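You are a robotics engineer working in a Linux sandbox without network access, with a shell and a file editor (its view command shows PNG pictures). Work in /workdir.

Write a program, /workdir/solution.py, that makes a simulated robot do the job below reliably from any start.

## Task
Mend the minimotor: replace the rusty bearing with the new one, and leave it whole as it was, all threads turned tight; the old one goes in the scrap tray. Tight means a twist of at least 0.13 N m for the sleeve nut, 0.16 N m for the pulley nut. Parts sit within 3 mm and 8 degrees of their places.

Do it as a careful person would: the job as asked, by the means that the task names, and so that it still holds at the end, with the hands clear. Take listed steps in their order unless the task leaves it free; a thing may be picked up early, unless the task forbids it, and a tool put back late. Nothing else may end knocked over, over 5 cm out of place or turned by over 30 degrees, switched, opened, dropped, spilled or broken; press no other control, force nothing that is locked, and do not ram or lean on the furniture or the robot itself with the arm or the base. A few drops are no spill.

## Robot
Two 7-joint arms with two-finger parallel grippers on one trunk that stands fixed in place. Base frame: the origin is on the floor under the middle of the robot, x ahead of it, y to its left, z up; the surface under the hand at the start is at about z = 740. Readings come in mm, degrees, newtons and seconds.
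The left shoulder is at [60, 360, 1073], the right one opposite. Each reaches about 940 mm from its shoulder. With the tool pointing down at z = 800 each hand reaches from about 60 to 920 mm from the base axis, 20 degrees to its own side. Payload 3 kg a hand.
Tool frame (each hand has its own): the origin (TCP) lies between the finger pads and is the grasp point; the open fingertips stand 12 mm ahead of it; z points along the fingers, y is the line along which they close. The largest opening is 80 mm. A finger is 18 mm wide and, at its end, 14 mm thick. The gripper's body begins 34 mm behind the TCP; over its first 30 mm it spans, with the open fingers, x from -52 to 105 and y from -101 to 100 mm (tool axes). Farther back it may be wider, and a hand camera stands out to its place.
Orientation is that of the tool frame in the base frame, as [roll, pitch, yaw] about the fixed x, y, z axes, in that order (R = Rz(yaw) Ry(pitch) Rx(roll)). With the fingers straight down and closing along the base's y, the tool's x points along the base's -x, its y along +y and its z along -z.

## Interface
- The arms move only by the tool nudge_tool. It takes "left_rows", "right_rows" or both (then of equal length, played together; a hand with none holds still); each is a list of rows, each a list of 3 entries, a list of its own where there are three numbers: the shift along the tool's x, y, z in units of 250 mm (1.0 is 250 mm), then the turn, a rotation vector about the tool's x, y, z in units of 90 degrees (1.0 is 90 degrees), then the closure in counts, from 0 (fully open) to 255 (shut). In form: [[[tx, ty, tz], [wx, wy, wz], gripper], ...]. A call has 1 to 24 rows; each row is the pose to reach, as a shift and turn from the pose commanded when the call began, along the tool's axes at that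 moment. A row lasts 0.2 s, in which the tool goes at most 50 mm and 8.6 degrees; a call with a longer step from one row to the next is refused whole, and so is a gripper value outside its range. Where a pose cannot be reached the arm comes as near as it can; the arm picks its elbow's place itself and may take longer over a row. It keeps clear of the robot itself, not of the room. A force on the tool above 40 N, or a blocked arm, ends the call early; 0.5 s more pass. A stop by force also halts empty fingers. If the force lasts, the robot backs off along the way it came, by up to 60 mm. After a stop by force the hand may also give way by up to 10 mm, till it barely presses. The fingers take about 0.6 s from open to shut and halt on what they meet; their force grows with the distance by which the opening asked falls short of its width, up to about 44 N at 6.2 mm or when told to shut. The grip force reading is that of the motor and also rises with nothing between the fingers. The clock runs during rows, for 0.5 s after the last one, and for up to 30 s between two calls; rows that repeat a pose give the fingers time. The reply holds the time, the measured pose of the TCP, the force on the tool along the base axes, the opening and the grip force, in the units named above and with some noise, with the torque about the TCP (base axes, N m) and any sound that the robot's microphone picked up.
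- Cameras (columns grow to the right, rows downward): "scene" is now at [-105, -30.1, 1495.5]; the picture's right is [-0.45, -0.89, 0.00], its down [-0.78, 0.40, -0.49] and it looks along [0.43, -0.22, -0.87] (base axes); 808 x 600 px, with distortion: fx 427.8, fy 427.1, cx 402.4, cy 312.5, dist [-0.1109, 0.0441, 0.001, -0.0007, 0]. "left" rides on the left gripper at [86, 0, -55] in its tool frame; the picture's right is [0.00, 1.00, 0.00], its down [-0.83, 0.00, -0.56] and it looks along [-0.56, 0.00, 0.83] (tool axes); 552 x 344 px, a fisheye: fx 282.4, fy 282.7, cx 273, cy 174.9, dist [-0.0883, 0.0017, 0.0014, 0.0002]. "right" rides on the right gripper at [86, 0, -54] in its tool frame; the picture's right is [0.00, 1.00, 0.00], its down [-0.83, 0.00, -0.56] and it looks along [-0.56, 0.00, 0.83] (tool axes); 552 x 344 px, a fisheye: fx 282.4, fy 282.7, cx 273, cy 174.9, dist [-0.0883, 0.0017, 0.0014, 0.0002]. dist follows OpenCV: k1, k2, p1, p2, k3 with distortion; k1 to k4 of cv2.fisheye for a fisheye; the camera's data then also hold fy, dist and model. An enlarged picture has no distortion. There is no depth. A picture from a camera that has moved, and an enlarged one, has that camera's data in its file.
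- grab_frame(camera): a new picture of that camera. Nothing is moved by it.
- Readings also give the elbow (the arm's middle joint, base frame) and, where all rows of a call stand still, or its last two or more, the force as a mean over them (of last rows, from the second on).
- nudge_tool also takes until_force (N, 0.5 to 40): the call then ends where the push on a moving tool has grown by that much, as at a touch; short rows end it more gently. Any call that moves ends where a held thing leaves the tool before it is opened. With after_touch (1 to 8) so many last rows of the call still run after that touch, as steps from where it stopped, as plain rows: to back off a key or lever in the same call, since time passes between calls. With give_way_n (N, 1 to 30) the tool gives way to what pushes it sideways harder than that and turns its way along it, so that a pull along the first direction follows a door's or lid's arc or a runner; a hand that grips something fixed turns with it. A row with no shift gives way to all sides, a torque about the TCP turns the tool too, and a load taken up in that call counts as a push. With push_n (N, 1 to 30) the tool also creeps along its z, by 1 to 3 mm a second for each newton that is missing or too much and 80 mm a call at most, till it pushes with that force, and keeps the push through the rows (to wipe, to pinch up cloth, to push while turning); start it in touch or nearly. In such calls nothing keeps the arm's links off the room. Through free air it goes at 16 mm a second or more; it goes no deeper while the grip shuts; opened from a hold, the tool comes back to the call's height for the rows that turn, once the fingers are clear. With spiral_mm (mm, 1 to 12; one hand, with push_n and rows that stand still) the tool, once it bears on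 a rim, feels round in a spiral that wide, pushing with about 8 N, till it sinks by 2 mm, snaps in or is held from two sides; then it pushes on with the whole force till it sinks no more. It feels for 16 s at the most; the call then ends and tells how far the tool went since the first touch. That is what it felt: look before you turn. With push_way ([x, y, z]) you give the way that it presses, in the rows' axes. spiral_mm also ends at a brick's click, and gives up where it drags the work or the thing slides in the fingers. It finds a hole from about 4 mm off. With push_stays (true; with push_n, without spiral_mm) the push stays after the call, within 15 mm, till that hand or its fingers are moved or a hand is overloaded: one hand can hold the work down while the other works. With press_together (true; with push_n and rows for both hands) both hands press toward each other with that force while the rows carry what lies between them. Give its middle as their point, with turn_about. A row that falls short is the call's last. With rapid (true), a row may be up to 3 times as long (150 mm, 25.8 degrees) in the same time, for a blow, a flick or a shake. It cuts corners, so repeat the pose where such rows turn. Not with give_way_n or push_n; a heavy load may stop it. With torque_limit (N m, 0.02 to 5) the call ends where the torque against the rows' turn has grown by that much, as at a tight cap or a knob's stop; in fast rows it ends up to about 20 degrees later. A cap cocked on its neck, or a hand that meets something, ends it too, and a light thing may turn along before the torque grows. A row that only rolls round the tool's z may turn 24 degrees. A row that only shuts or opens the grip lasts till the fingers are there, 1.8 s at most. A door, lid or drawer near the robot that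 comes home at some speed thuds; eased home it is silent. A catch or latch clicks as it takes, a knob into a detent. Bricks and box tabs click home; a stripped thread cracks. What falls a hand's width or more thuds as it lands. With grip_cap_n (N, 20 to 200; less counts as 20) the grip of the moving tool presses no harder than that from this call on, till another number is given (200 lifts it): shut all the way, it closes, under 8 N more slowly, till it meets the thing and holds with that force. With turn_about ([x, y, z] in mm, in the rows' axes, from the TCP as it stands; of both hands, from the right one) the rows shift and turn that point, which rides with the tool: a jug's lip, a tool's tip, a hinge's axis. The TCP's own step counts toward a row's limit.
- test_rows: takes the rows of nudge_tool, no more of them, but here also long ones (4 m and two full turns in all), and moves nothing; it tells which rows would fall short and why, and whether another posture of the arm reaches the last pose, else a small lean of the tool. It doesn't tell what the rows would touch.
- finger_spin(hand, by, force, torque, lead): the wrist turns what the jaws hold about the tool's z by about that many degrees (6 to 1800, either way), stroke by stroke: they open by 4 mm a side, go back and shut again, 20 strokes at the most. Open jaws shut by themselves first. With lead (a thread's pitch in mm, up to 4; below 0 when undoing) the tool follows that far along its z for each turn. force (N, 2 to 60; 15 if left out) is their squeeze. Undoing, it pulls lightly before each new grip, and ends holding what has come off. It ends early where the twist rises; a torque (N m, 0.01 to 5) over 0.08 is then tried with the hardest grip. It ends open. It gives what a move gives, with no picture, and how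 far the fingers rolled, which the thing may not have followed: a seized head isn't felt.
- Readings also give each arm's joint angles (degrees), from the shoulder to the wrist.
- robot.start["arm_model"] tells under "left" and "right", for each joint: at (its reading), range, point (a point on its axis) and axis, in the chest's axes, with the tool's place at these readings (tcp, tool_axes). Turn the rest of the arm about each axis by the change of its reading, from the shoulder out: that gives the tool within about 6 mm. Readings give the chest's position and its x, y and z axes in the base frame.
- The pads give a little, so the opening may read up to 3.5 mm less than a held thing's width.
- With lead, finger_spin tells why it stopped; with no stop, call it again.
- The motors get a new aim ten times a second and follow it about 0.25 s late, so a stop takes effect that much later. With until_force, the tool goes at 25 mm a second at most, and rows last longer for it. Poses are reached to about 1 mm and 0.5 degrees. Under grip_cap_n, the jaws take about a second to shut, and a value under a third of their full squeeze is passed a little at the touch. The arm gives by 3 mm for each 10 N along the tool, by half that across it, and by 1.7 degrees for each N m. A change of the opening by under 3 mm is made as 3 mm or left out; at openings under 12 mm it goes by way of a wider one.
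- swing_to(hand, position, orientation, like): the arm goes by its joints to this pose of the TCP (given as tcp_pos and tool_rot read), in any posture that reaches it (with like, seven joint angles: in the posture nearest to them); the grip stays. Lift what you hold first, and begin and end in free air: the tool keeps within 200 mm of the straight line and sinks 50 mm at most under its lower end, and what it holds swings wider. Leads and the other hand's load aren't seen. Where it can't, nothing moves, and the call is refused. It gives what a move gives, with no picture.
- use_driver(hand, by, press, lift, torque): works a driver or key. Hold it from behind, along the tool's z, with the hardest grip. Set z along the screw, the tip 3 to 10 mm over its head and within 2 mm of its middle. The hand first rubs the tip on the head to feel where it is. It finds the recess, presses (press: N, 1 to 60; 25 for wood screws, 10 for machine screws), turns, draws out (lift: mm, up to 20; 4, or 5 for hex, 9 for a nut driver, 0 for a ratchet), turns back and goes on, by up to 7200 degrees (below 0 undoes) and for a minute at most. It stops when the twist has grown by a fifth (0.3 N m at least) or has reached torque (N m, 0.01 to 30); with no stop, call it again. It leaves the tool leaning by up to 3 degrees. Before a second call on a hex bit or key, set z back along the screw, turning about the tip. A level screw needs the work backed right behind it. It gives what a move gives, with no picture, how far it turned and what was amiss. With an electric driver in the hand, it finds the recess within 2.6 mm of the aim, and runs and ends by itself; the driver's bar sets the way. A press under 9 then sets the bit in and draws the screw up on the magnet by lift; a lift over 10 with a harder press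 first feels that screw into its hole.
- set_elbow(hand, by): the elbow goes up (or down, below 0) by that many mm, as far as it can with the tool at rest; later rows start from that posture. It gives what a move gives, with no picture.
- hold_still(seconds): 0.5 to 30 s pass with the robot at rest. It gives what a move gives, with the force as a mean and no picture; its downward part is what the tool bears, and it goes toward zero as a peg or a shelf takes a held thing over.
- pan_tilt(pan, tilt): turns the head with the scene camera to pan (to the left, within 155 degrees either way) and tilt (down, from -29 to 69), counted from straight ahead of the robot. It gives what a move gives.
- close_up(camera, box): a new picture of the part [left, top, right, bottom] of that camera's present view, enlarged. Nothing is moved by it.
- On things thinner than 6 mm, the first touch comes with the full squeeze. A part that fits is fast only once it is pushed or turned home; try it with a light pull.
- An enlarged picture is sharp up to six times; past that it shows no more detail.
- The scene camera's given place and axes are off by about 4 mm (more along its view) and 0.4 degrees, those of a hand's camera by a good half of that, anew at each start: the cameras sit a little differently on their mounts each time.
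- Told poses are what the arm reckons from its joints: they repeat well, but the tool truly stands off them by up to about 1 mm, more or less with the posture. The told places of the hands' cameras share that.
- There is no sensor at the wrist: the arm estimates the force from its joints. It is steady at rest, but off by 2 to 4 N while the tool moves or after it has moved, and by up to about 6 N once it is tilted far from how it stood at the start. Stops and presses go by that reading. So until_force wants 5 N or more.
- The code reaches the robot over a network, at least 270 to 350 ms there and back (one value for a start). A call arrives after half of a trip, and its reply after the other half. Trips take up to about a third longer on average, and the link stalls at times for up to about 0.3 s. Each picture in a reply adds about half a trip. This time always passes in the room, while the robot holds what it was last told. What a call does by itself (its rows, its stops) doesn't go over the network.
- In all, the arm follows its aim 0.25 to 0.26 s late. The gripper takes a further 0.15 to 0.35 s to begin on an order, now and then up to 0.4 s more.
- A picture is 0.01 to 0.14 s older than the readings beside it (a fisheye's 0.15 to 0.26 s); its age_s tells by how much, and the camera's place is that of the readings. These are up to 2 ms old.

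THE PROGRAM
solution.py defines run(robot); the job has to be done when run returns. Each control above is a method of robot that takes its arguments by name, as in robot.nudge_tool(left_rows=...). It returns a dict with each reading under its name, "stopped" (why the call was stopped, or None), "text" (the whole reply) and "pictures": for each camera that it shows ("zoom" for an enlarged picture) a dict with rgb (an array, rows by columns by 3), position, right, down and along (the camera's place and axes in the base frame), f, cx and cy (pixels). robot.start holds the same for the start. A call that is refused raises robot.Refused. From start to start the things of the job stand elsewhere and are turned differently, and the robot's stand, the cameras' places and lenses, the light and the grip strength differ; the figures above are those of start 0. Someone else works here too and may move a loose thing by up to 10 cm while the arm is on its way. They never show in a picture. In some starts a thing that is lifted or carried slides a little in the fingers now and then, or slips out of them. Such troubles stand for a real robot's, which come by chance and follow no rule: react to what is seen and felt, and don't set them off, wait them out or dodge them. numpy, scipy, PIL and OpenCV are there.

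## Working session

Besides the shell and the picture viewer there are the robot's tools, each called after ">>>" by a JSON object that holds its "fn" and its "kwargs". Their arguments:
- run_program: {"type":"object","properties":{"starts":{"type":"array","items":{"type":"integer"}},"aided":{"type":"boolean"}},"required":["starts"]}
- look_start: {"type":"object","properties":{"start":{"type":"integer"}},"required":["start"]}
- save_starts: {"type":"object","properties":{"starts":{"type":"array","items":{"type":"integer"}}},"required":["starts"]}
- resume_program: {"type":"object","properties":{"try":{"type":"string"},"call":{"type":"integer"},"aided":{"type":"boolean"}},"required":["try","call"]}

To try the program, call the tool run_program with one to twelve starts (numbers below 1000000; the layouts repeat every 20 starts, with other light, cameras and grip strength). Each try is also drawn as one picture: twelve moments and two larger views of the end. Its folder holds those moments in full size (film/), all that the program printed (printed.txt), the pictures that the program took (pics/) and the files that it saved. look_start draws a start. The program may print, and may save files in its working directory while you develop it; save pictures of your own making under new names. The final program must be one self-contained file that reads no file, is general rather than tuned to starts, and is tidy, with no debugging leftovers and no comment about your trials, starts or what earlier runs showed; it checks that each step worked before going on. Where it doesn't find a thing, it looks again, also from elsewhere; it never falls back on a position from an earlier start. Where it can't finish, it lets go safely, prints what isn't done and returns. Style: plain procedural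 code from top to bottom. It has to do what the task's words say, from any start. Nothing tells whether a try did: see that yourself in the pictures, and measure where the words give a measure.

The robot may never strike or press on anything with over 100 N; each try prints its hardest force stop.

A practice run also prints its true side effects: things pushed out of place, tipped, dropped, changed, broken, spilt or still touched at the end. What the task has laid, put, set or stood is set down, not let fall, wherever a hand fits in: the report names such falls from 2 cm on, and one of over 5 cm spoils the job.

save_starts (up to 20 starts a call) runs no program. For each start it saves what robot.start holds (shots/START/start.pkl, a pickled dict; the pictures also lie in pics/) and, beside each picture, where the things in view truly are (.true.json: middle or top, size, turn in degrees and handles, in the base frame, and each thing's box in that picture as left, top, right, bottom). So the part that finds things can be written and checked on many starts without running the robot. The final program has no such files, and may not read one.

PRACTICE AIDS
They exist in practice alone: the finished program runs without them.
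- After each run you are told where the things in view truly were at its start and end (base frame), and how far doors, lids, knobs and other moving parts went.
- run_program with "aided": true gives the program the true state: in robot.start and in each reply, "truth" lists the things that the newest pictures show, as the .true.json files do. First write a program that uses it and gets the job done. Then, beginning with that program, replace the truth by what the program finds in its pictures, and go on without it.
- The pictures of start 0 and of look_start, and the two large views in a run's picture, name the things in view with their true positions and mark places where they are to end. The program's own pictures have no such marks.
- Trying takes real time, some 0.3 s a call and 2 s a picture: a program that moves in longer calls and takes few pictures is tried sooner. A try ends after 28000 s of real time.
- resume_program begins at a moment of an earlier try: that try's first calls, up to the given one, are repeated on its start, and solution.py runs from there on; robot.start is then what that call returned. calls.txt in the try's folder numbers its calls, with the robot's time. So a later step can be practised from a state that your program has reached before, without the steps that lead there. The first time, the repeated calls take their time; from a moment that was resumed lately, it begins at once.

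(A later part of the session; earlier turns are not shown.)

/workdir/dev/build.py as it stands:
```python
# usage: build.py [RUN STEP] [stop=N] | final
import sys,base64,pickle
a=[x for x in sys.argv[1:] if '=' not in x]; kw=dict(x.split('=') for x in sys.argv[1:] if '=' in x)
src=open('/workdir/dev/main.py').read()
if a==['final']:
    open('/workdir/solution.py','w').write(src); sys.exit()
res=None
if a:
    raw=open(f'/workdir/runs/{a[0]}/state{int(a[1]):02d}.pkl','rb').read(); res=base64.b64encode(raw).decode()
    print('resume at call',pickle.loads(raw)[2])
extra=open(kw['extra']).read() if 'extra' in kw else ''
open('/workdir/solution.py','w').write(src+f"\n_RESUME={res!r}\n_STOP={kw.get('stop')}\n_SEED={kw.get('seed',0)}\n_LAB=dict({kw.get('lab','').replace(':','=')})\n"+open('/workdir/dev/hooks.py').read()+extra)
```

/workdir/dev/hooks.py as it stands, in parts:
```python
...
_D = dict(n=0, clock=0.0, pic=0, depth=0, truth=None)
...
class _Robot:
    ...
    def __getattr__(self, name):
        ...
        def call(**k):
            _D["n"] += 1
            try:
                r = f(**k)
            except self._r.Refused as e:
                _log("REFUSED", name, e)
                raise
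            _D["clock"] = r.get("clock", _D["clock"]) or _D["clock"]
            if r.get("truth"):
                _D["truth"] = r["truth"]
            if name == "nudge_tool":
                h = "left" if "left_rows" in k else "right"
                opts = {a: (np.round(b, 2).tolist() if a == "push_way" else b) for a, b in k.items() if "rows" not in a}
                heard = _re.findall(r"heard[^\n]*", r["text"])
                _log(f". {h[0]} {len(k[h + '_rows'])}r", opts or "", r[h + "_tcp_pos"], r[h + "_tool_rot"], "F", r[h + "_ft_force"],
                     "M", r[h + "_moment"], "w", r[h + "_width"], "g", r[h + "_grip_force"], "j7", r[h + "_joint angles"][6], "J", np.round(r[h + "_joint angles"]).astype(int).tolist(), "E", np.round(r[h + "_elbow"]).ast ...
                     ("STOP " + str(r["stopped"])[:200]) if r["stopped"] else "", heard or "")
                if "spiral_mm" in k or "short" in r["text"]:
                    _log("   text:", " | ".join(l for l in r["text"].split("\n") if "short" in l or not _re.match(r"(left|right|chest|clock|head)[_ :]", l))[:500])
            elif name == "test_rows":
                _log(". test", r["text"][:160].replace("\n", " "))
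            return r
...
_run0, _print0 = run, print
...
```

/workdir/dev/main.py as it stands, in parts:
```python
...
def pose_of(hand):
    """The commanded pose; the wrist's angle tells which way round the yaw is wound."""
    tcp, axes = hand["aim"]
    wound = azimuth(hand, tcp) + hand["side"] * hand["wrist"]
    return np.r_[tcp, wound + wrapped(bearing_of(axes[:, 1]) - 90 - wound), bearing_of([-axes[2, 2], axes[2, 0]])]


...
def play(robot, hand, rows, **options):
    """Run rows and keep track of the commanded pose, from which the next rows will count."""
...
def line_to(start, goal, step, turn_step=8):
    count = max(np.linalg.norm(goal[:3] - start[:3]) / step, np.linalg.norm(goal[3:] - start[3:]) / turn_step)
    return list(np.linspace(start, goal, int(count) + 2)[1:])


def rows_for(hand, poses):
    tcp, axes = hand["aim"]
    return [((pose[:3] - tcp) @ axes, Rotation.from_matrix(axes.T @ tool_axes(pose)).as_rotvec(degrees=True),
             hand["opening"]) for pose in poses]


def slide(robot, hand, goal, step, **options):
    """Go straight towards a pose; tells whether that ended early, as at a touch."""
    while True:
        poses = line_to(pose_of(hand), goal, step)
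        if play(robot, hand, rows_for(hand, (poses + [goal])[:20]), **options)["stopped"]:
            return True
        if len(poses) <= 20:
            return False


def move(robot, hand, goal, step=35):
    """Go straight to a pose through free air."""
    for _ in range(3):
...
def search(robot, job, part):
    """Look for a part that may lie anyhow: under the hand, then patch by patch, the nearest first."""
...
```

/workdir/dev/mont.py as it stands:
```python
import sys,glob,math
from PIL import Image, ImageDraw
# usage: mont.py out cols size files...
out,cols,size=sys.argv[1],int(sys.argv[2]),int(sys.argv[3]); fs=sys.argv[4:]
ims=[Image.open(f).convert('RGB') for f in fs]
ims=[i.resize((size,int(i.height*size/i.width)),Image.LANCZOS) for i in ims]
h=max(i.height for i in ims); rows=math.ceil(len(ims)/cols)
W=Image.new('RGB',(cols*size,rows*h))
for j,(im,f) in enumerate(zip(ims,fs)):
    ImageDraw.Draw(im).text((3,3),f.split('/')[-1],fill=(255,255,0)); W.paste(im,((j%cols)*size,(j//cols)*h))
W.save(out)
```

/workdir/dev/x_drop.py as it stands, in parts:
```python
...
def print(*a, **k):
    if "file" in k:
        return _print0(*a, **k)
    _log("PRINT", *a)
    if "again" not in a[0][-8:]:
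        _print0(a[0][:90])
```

```bash
cd /workdir; ls -la runs/030_start9 | head -8; wc -l runs/030_start9/log.txt runs/030_start9/calls.txt; tail -5 runs/030_start9/calls.txt | cut -c1-200; grep -n "OUTCOME\|FORCED\|PRINT" runs/030_start9/log.txt | tail -12 | cut -c1-200; tail -4 runs/030_start9/log.txt | cut -c1-600
```

```text
total 64440
drwxr-xr-x  4 agent agent   20480 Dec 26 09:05 .
drwxr-xr-x 94 agent agent    4096 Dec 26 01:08 ..
-rw-r--r--  1 agent agent  550674 Jan  1  1970 calls.txt
drwxr-xr-x  2 agent agent    4096 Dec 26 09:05 film
-rw-r--r--  1 agent agent 1181271 Jan  1  1970 film.png
-rw-r--r--  1 agent agent 7303754 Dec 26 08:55 log.txt
-rw-r--r--  1 agent agent   95479 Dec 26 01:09 m001.jpg
  41983 runs/030_start9/log.txt
  21192 runs/030_start9/calls.txt
  63175 total
21188 23098.4 s nudge_tool
21189 23099.4 s nudge_tool
21190 23100.4 s nudge_tool
21191 23101.5 s nudge_tool
21192 23102.6 s nudge_tool
1347: 720 1340.6   PRINT the left sleeve nut slipped out; trying again
1447: 783 1484.9 OUTCOME ok left sleeve nut g 258s
1471: 795 1506.2     FORCED DROP collar at [ 13.93 128.56 207.99]
1474: 796 1509.8   PRINT the collar slipped out; trying again
1688: 910 1682.2 OUTCOME ok collar g 197s
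1712: 922 1704.1     FORCED DROP pulley at [-24.96 204.54 217.45]
1715: 923 1708.2   PRINT the pulley slipped out; trying again
2107:1160 1999.2 OUTCOME ok pulley g 317s
2131:1172 2019.7     FORCED DROP pulley nut at [ 14.14  34.33 208.56]
2134:1173 2023.5   PRINT the pulley nut slipped out; trying again
2683:1542 2391.3 OUTCOME FAIL pulley nut g from call 1160 there is no room for the hand at the pulley nut
2684:1542 2391.3 PRINT Stopped: there is no room for the hand at the pulley nut. Not done: put back the pulley nut.
21190 23100.4   . l 20r  [261.0, -131.9, 1006.3] [-180.0, -5.3, -49.3] F [-1.9, 0.7, 1.5] M [0.15, -0.06, -0.07] w 80.0 g 0.0 j7 -152.3 J [-26, 7, 94, 130, -12, 46, -152] E [125, 300, 1387]  
21190 23100.4      text: left hand out of reach, approached as far as the arm can: row 1 (row 1: the arm would meet the other arm; short by 24.0 mm and 8.0 degrees)
21191 23101.5   . l 20r  [261.0, -131.9, 1006.2] [-180.0, -5.3, -49.3] F [-2.0, 0.6, 1.6] M [0.15, -0.07, -0.06] w 80.0 g 0.1 j7 -152.3 J [-26, 7, 94, 130, -12, 46, -152] E [125, 300, 1387]  
21191 23101.5      text: left hand out of reach, approached as far as the arm can: row 1 (row 1: the arm would meet the other arm; short by 24.0 mm and 8.0 degrees)
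```

```bash
cd /workdir; grep -n "while " dev/main.py; sed -i '2700,$d' runs/030_start9/log.txt; python3 - <<'EOF'
s=open('dev/main.py').read()
def rep(a,b):
    global s
    assert s.count(a)==1,(a,s.count(a))
    s=s.replace(a,b)
rep('''    while True:
        poses = line_to(pose_of(hand), goal, step)
        if play(robot, hand, rows_for(hand, (poses + [goal])[:20]), **options)["stopped"]:
            return True
        if len(poses) <= 20:
            return False
''','''    poses = line_to(pose_of(hand), goal, step)
    for done in range(0, len(poses), 20):
        part_way = (poses + [goal])[done:done + 20]
        if done and np.linalg.norm(hand["tcp"] - poses[done - 1][:3]) > 5:
            break
        if play(robot, hand, rows_for(hand, part_way), **options)["stopped"]:
            return True
    return False
''')
open('dev/main.py','w').write(s)
h=open('dev/hooks.py').read()
h=h.replace('''            _D["n"] += 1
''','''            _D["n"] += 1
            if _D["n"] > 2000 or _D["clock"] > _LIMIT:
                _print0("DEV LIMIT")
                raise SystemExit
''')
open('dev/hooks.py','w').write(h)
s=open('/workdir/dev/build.py').read()
s=s.replace('''_SEED=''','''_LIMIT={kw.get('limit',2000)}\\n_SEED=''')
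open('/workdir/dev/build.py','w').write(s)
EOF
for s in 0 3 5 6 7 8 9 10; do echo "== $s"; grep -E "FORCED|OUTCOME" runs/030_start$s/log.txt | sed -E 's/ +/ /g; s/FORCED DROP/D/; s/OUTCOME//; s/\.[0-9]+//g' | awk '{$2=""; print}' | cut -c1-100 | paste -sd'|' | cut -c1-1500; done
```

```text
264:    while True:
618:    while len(places) < 3 and scores.max() > 0:
1053:            raise Trouble(f"the hand was stopped while turning the {part['name']}")
== 0
65  D pulley nut at [100 249 30]|95  ok pulley nut g 137s|108  D pulley at [-16 130 215]|169  ok pulley g 109s|183  D collar at [ 26 239 128]|213  ok collar g 65s|240  D left sleeve nut at [-30 205 184]|312  ok left sleeve nut g 194s|337  D right sleeve nut at [-34 144 222]|369  ok right sleeve nut g 137s|391  ok end shield g 37s|407  D rusty bearing at [ 0 -92 204]|498  ok rusty bearing g 136s|524  D new bearing at [-116 -183 88]|555  ok new bearing g 104s|581  ok end shield g 38s|593  D right sleeve nut at [ -3 -26 222]|602  FAIL right sleeve nut g from call 581 there is no room for the hand at the right sleeve nut
== 3
65  D pulley nut at [ 42 107 204]|100  ok pulley nut g 142s|113  D pulley at [-20 168 215]|144  ok pulley g 69s|156  D collar at [ 0 -0 203]|186  ok collar g 65s|213  D left sleeve nut at [-30 205 127]|325  FAIL left sleeve nut g from call 186 there is no room for the hand at the left sleeve nut|353  D right sleeve nut at [-35 145 165 ]|383  ok right sleeve nut g 145s|405  ok end shield g 37s|421  D rusty bearing at [ -9 -116 203]|477  FAIL rusty bearing g from call 410 the right hand doesn't reach [ 459. -133. 782.]
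== 5
65  D pulley nut at [ 64 160 203]|96  ok pulley nut g 138s|110  D pulley at [-35 280 119]|140  ok pulley g 68s|152  D collar at [ -0 -0 204]|194  ok collar g 91s|221  D left sleeve nut at [-30 204 127]|251  ok left sleeve nut g 142s|277  D right sleeve nut at [-35 145 51]|307  ok right sleeve nut g 142s|329  ok end shield g 36s|344  D rusty bearing at [ -0 1 203]|412  ok rusty bearing g 89s|437  D new bearing at [ -65 -120 207]|551  ok new bearing g 204s|577  ok end shield g 38s|589  D right sleeve nut at [ 0 -44 222]|598  FAIL right sleeve nut g from call 577 there is no room for the hand at the right sleeve nut
== 6
65  D pulley nut at [ 99 250 88]|95  ok pulley nut g 136s|109  D pulley at [-35 279 63]|139  ok pulley g 67s|152  D collar at [ 13 128 205]|186  ok collar g 71s|211  D left sleeve nut at [ 0 44 222]|253  FAIL left sleeve nut g from call 186 there is no room for the hand at the left sleeve nut|279  D right sleeve nut at [-21 68 222]|315  FAIL right sleeve nut g from call 254 there is no room for the hand at the right sleeve nut|488  FAIL end shield g from call 316 the end shield got away again and again
== 7
65  D pulley nut at [100 250 164]|95  ok pulley nut g 136s|109  D pulley at [-35 279 82]|139  ok pulley g 69s|153  D collar at [ 24 239 146]|183  ok collar g 67s|213  D left sleeve nut at [-30 205 40]|243  ok left sleeve nut g 146s|268  D right sleeve nut at [-35 144 222]|300  ok right sleeve nut g 140s|335  ok end shield g 64s|353  D rusty bearing at [ -13 -222 204 ]|391  ok rusty bearing g 78s|418  D new bearing at [ -23 -150 204]|449  ok new bearing g 103s|475  ok end shield g 38s|487  D right sleeve nut at [-31 126 222]|664  ok right sleeve nut g 329s|674  D left sleeve nut at [-31 205 87]|738  ok left sleeve nut g 165s|750  D collar at [ 14 148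 207]|903  ok collar g 246s|914  D pulley at [-25 186 218]|1104  ok pulley g 293s|1116  D pulley nut at [ -0 0 210 ]|1228  ok pulley nut g 248s
== 8
65  D pulley nut at [100 249 203. ]|94  ok pulley nut g 129s|107  D pulley at [ -6 55 215]|351  ok pulley g 389s|365  D collar at [ 25 239 128 ]|395  ok collar g 64s|421  D left sleeve nut at [-30 205 223]|450  ok left sleeve nut g 135s|476  D right sleeve nut at [-34 144 89]|530  FAIL right sleeve nut g from call 450 the right sleeve nut isn't where it is seen from afar|552  ok end shield g 35s|567  D rusty bearing at [ 0 0 185]|640  ok rusty bearing g 108s|679  D new bearing at [-120 -145. 146]|709  ok new bearing g 109s|735  ok end shield g 38s|860  D right sleeve nut at [-20 67 222 ]|872  FAIL right sleeve nut g from call 735 there is no room for the hand at the right sleeve nut
== 9
65  D pulley nut at [ 92 232 203]|94  ok pulley nut g 132s|107  D pulley at [-25 205 214]|138  ok pulley g 70s|150  D collar at [ 0 -0 204 ]|180  ok collar g 69s|206  D left sleeve nut at [-19 151 222]|237  ok left sleeve nut g 143s|263  D right sleeve nut at [-34 145 203]|296  ok right sleeve nut g 142s|318  ok end shield g 36s|336  D rusty bearing at [ -8 -213 203]|370  ok rusty bearing g 70s|436  D new bearing at [ -95 -123 204]|479  ok new bearing g 168s|505  ok end shield g 38s|518  D right sleeve nut at [ 0 -45 207]|651  ok right sleeve nut g 269s|719  D left sleeve nut at [-12 141 230. ]|783  ok left sleeve nut g 258s|795  D collar at [ 13 128 207]|910  ok collar g 197s|922  D pulley at [-24 204 217]|1160  ok pulley g 317s|1172  D pulley nut at [ 14 34 208]|1542  FAIL pulley nut g from call 1160 there is no room for the hand at the pulley nut
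== 10
65  D pulley nut at [ 78 196 203]|96  ok pulley nut g 136s|109  D pulley at [-33 261 215 ]|163  ok pulley g 102s|177  D collar at [ 24 240 90]|207  ok collar g 66s|237  D left sleeve nut at [-31 205 45]|267  ok left sleeve nut g 145s|291  D right sleeve nut at [ 0 -45 203]|303  FAIL right sleeve nut g from call 267 there is no room for the hand at the right sleeve nut|329  ok end shield g 34s|346  D rusty bearing at [ -2 -12 203]|448  FAIL rusty bearing g from call 334 the right hand was stopped on its way|539  D new bearing at [ 16 -151 210]|634  FAIL new bearing g from call 449 the new bearing doesn't snap home
```

```bash
cd /workdir; cat > dev/fails.py <<'EOF'
import sys,re,glob
out=[]
for run in sorted(glob.glob(f'/workdir/runs/{sys.argv[1]}')):
    last=None
    for l in open(run+'/log.txt'):
        m=re.search(r'SIGHTING (s\d+) (.*?) credit ([\d.]+) pose \[(.*?)\]',l)
        if m and float(m[3])>0.2: last=m
        if 'OUTCOME FAIL' in l and last:
            f=sorted(glob.glob(f'{run}/{last[1]}_*.jpg'))[-1]; out.append(f)
            print(run[14:],re.sub(r'\s+',' ',l)[:130],'|',last[1],last[3],re.sub(r'\s+',' ',last[4]),file=sys.stderr)
print(' '.join(out))
EOF
python3 dev/mont.py view/a.png 5 380 $(python3 dev/fails.py '030_*')
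```

```text
030_start0  602 1080.9 OUTCOME FAIL right sleeve nut g from call 581 there is no room for the hand at the right sleeve nut  | s106 0.40  454.71 -3.68 905.31 -170.84 174.89 -145.55
030_start10  303 629.5 OUTCOME FAIL right sleeve nut g from call 267 there is no room for the hand at the right sleeve nut  | s050 0.36 457.64 192.72 906.07 102.1 177.25 171.15
030_start10  448 829.9 OUTCOME FAIL rusty bearing g from call 334 the right hand was stopped on its way  | s084 0.21 707.34 28.79 759.78 98.36 97.33 -91.55
030_start10  634 1121.5 OUTCOME FAIL new bearing g from call 449 the new bearing doesn't snap home  | s111 0.74  470.87 44.29 757. -150.22 0. 0. 
030_start3  325 598.9 OUTCOME FAIL left sleeve nut g from call 186 there is no room for the hand at the left sleeve nut  | s074 0.33 455.41 95.76 906.58 135.93 177.18 -29.61
030_start3  477 899.3 OUTCOME FAIL rusty bearing g from call 410 the right hand doesn't reach [ 459. -133. 782.]  | s092 0.55 445.61 -33.79 768.8 -98.71 41.33 89.18
030_start5  598 1073.7 OUTCOME FAIL right sleeve nut g from call 577 there is no room for the hand at the right sleeve nut  | s106 0.43  556.07 96.82 906.23 179.67 176.81 -150.24
030_start6  253 494.6 OUTCOME FAIL left sleeve nut g from call 186 there is no room for the hand at the left sleeve nut  | s047 0.40 556. 144.85 906.09 -63.64 177.65 148.16
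030_start6  315 639.4 OUTCOME FAIL right sleeve nut g from call 254 there is no room for the hand at the right sleeve nut  | s059 0.54  537.87 218.04 756.69 -164.82 6.98 179.49
030_start6  488 940.5 OUTCOME FAIL end shield g from call 316 the end shield got away again and again  | s863 0.50 555.43 144.79 854.96 0.13 0. 0. 
030_start8  530 960.1 OUTCOME FAIL right sleeve nut g from call 450 the right sleeve nut isn't where it is seen from afar  | s092 0.32 420.25 131.98 758.36 179.69 11.95 83.64
030_start8  872 1434.7 OUTCOME FAIL right sleeve nut g from call 735 there is no room for the hand at the right sleeve nut  | s163 0.36 456.39 -7.56 906.45 70.67 177.54 162.64
030_start9 1542 2391.3 OUTCOME FAIL pulley nut g from call 1160 there is no room for the hand at the pulley nut  | s261 0.23 497.02 -63.73 772.99 -95.34 33.63 93.2 
```

View /workdir/view/a.png

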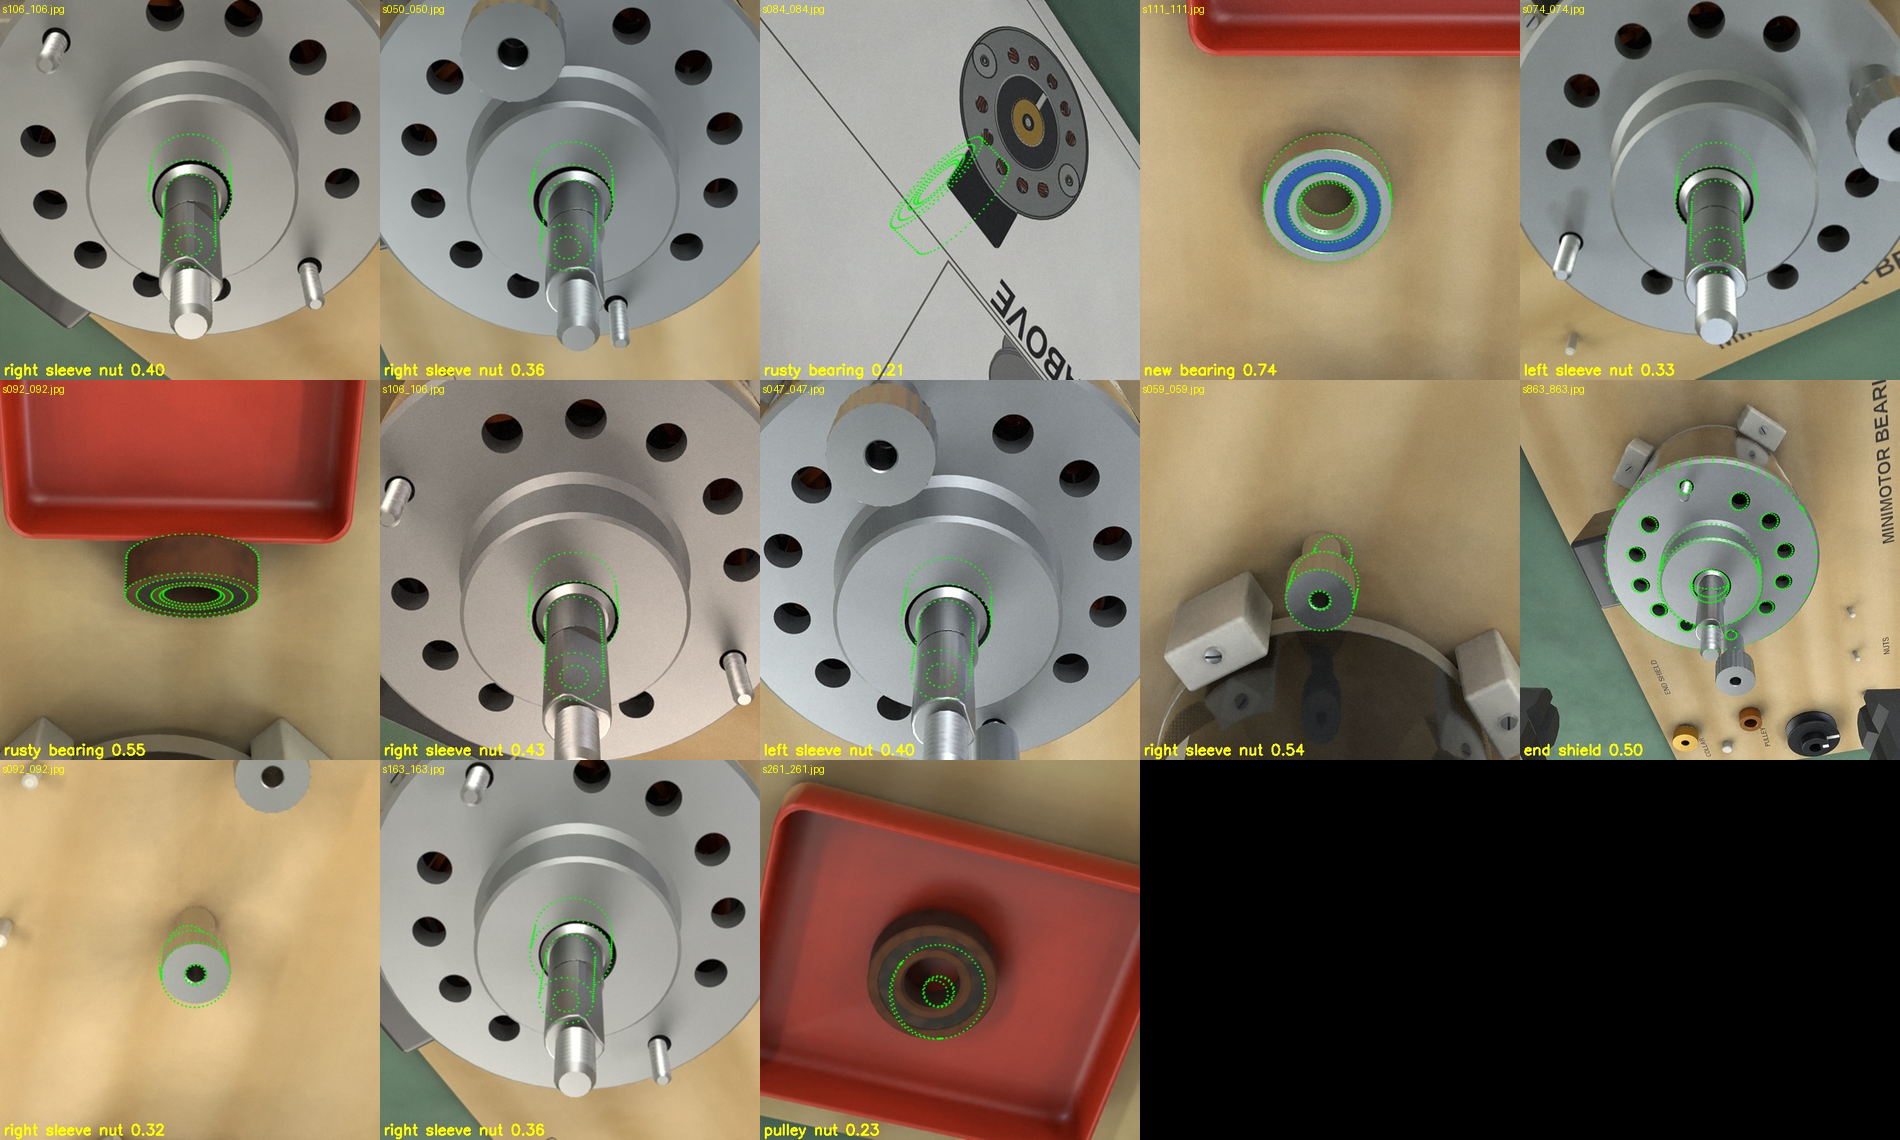

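```bash
cd /workdir; python3 dev/lg.py 030_start3 452 478 1 | grep -v "^.*test" | cut -c1-200 | tail -28; echo; python3 dev/lg.py 030_start10 346 448 0 | grep -E "SIGHT|STOP|OUTC|PRINT" | cut -c1-200 | tail -22
```

```text
458 870.3 . r 10r [443.2 -99.7 987.5] [180.0 33.9 150.3] F [1.5 -0.8 -1.7] M [-0.1] w 39.1 g 43.5
459 872.6 . r 7r [458.3 -98.6 986.5] [-179.7 34.2 105.3] F [1.4 -1.9 -1.3] M [-0.1] w 39.1 g 44.2
460 875.5 . r 10r [458.0 -98.6 822.6] [-179.8 34.1 105.3] F [2.4 -2.0 -2.0] M [-0.09] w 39.1 g 43.8
461 875.5 > find_tray [456.75 -94.25 757. -90. 0. 0.] 220
461 875.5 oblong ([449.75 -137.25 772.4 -90. 0. 0.],)
463 879.4 . r 10r [458.0 -98.3 987.6] [-179.9 34.0 105.0] F [1.4 -1.0 -0.9] M [-0.2] w 39.1 g 44.0
464 881.2 . r 4r [451.8 -140.7 987.0] [180.0 34.3 120.0] F [1.6 0.4 -1.6] M [-0.17] w 39.1 g 43.4
465 884.0 . r 10r [451.9 -140.1 823.0] [179.9 33.8 119.8] F [1.7 -0.7 -0.9] M [-0.15] w 39.1 g 43.8
466 884.0 > find_tray [449.75 -137.25 757. -90. 0. 0.] 220
466 884.0 oblong ([457.75 -129.25 772.4 -90. 0. 0.],)
468 888.1 . r 10r [452.0 -140.3 987.2] [179.9 33.8 119.8] F [2.0 -1.0 -1.6] M [-0.24] w 39.1 g 43.9
469 889.3 . r 2r [459.5 -132.9 986.3] [179.9 33.8 119.8] F [2.0 -1.0 -2.6] M [-0.13] w 39.1 g 43.4
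470 892.2 . r 10r [460.2 -133.5 822.8] [-180.0 34.0 120.1] F [3.1 -1.9 -2.0] M [-0.05] w 39.1 g 44.2
471 892.2 > find_tray [457.75 -129.25 757. -90. 0. 0.] 220
471 892.2 oblong ([456.75 -130.25 772.4 -90. 0. 0.],)
471 892.2 > set_down rusty bearing [459.85 -132.89 777.98 -60. -34.]
472 894.4 . r 3r [459.6 -133.2 794.0] [179.9 34.0 120.2] F [2.6 -0.7 -3.9] M [-0.11] w 39.1 g 43.7
473 894.4 m094 measure_grip met 0.55 pose [457.57 -128.72 785.12 111.92 7.11 -58.81] off [0.47 0.16 1.41 0.01 -0.51 1.55]
475 896.8 . r 3r [459.7 -133.3 786.3] [-179.8 31.9 120.3] F [1.4 -4.6 11.7] M [0.16] w 39.1 g 43.6
476 898.0 . r 2r [459.8 -133.0 785.9] [179.9 32.2 120.1] F [0.4 -7.6 23.8] M [0.4] w 39.1 g 44.1
477 899.3 . r 2r [460.2 -132.5 785.6] [-179.8 32.5 120.4] F [-0.8 -8.3 34.0] M [0.4] w 39.1 g 44.0
477 899.3 ! set_down OutOfReach the right hand doesn't reach [459. -133. 782.]
477 899.3 ! scrap OutOfReach the right hand doesn't reach [459. -133. 782.]
477 899.3 ! handle OutOfReach the right hand doesn't reach [459. -133. 782.]
477 899.3 OUTCOME FAIL rusty bearing g from call 410 the right hand doesn't reach [459. -133. 782.]
477 899.3 PRINT Stopped: the right hand doesn't reach [459. -133. 782.]. Not done: scrap the rusty bearing press on the new bearing look at the new bearing put back the end shield put back the right s
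477 899.3 > withdraw
478 900.5 . l 2r [429.4 426.1 1116.6] [-179.8 -0.1 -179.8] F [-1.3 1.0 -1.6] M [-0.05] w 60.7 g 0.0

355 708.3 SIGHTING s059 rusty bearing credit 0.22 pose [471.99 40.66 757. -90.79 0. 0.] middle [471.99 40.66 763.]
361 715.3 SIGHTING s061 rusty bearing credit 0.21 pose [472.22 40.58 757. 0.69 0. 0.] middle [472.22 40.58 763.]
364 719.0 SIGHTING s062 rusty bearing credit 0.00 pose [403.02 -83.8 771.73 11.89 90.58 179.98] middle [397.02 -83.8 771.67]
367 722.1 SIGHTING s063 rusty bearing credit 0.11 pose [409.83 -94.21 778.93 93.33 61.52 -90.68] middle [409.76 -99.49 781.79]
373 729.9 SIGHTING s065 rusty bearing credit 0.30 pose [472.14 40.48 757. -14.99 0. 0.] middle [472.14 40.48 763.]
376 733.8 SIGHTING s066 rusty bearing credit 0.00 pose [569.48 -119.83 738.37 164.12 80.77 -0.14] middle [575.41 -119.85 739.33]
382 741.8 SIGHTING s068 rusty bearing credit 0.04 pose [326.35 -116.46 772.32 -15.52 7.95 -143.25] middle [325.69 -116.96 778.26]
385 744.7 SIGHTING s069 rusty bearing credit 0.00 pose [329.37 -122.82 749.86 80.12 94.23 -89.87] middle [329.38 -128.81 749.42]
388 747.9 SIGHTING s070 rusty bearing credit 0.00 pose [403.84 -85.8 756.12 -12.72 90.61 179.99] middle [397.84 -85.8 756.06]
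394 755.7 SIGHTING s072 rusty bearing credit 0.00 pose [569.85 -113.2 737.21 -172.21 80.82 -0.07] middle [575.77 -113.21 738.17]
397 758.6 SIGHTING s073 rusty bearing credit 0.00 pose [559.86 -122.07 748.94 95.56 94.48 -90.02] middle [559.86 -128.06 748.47]
403 768.8 SIGHTING s075 rusty bearing credit 0.00 pose [328.25 164.43 754.08 -7.16 79.71 -179.86] middle [322.35 164.42 755.15]
406 772.3 SIGHTING s076 rusty bearing credit 0.00 pose [431.68 194.85 739.63 -160.95 64.72 6.37] middle [437.07 195.45 742.2]
409 775.4 SIGHTING s077 rusty bearing credit 0.10 pose [418.41 180.53 774.04 -5.61 65.99 -173.18] middle [412.97 179.88 776.49]
417 785.4 SIGHTING s079 rusty bearing credit 0.23 pose [471.96 41.71 757. -90.49 0. 0.] middle [471.96 41.71 763.]
420 791.5 SIGHTING s080 rusty bearing credit 0.15 pose [479.62 203.06 774.51 -11.37 83.32 -177.22] middle [473.67 202.77 775.2]
423 798.1 SIGHTING s081 rusty bearing credit 0.11 pose [453.45 178.22 777.5 64.27 74.11 -100.48] middle [452.4 172.54 779.14]
432 811.6 SIGHTING s084 rusty bearing credit 0.21 pose [707.34 28.79 759.78 98.36 97.33 -91.55] middle [707.18 22.85 759.02]
435 814.9 SIGHTING s085 rusty bearing credit 0.08 pose [715.98 57.3 790.75 -54.98 81.09 147.71] middle [710.97 60.46 791.68]
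438 818.5 SIGHTING s086 rusty bearing credit 0.14 pose [656.44 10.93 786.5 170.76 60.63 -14.46] middle [661.5 9.63 789.45]
448 829.9 . r 10r [106.2 -154.5 987.1] [179.7 -7.4 -161.6] F [0.9 0.5 -0.5] M [0.05] w 79.9 g 0.0 STOP r10 the arm was blocked
448 829.9 OUTCOME FAIL rusty bearing g from call 334 the right hand was stopped on its way
```

```bash
cd /workdir; grep -E "view m05[2-9]" runs/030_start10/log.txt | sed -E 's/ +/ /g' | cut -c1-150; r=runs/030_start10; python3 dev/mont.py view/a.png 4 450 $r/m053.jpg $r/m054.jpg $r/m055.jpg $r/m056.jpg; for s in 7 9; do grep -E "SIGHTING|FORCED|PRINT|> (set_down|choose_grip|take|fit|park)|view .*slant 0" runs/030_start$s/log.txt | awk '$1>(S==7?486:795) && $1<(S==7?670:912)' S=$s | sed -E 's/ +/ /g; s/\[\(.*//; s/ middle.*//' | cut -c1-120 | grep -v "credit 0.[01]" | awk '{$2="";print}' | paste -sd'|' | sed 's/view //g; s/slant 0 rel//g' | cut -c1-2200; echo; done
```

```text
 352 704.9 view m058 slant 0 rel [ -12.21 -252.55 0. ] []
 355 708.3 view m059 slant 28 rel [ 17.13 -151.91 0.4 ] []
487  FORCED DROP right sleeve nut at [-31.92 126.15 222.62]|488  PRINT the right sleeve nut slipped out; trying again|489  > take right sleeve nut|493  m161  [ 0. 0. 125.]|496  SIGHTING s162 right sleeve nut credit 0.29 pose [455.29 145.77 909.53 34.57 177.1 137.47]|513  m166  [ 0. 0. 150.]|529  m170  [ 0. 0. 175.]|532  SIGHTING s171 right sleeve nut credit 0.26 pose [540.1 143.57 918.59 177.75 39.51 -5.51]|547  m175  [ 70.18 -69.82 0. ]|553  SIGHTING s177 right sleeve nut credit 0.20 pose [483.2 103.54 768.38 134.12 94.75 -44.18]|560  m179  [-69.82 -70.18 0. ]|572  m183  [69.82 70.18 0. ]|588  m188  [-70.18 69.82 0. ]|591  SIGHTING s189 right sleeve nut credit 0.31 pose [ 424.98 272.4 758.5 105.14 12.19 -127.48]|591  > choose_grip right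 sleeve nut|603  m191  [-32.89 121.63 0. ]|609  SIGHTING s193 right sleeve nut credit 0.51 pose [ 422.24 267.55 757. -134.56 0. 0. ]|609  > choose_grip right sleeve nut|619  > fit right sleeve nut|664  > take left sleeve nut|664  > choose_grip left sleeve nut

796  PRINT the collar slipped out; trying again|797  > take collar|801  m145  [ 0. 0. 125.]|804  SIGHTING s146 collar credit 0.23 pose [410.4 173.55 869.14 175.13 114.24 -0.21]|813  SIGHTING s149 collar credit 0.20 pose [423.24 191.6 868.71 -0.15 66.71 179.91]|816  m150  [ 0. 0. 150.]|820  SIGHTING s151 collar credit 0.24 pose [ 565.09 200.19 892. -107.48 85.21 89.62]|823  SIGHTING s152 collar credit 0.22 pose [553.68 187.39 895.64 177.39 77.07 -1.34]|827  SIGHTING s153 collar credit 0.20 pose [ 423.89 214.03 894.56 -177.52 65.54 -3.45]|830  m154  [ 0. 0. 175.]|834  SIGHTING s155 collar credit 0.22 pose [561.28 188.76 912. -0.69 104.29 178.57]|837  SIGHTING s156 collar credit 0.22 pose [507.81 72.4 937.03 -53.16 75.17 107.97]|849  m158  [ 69.94 -70.06 0. ] []|855  m160  [-70.06 -69.94 0. ] []|863  m162  [70.06 69.94 0. ]|866  SIGHTING s163 collar credit 0.52 pose [ 516.23 299.72 757. -104.41 0. 0. ]|866  > choose_grip collar|876  > fit collar|876  > park collar|878  > set_down collar [517.85 354.02 773.6 -90.05 -12.1 ]|888  > take collar|888  > choose_grip collar|898  > fit collar|910  > take pulley|910  > choose_grip pulley
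```

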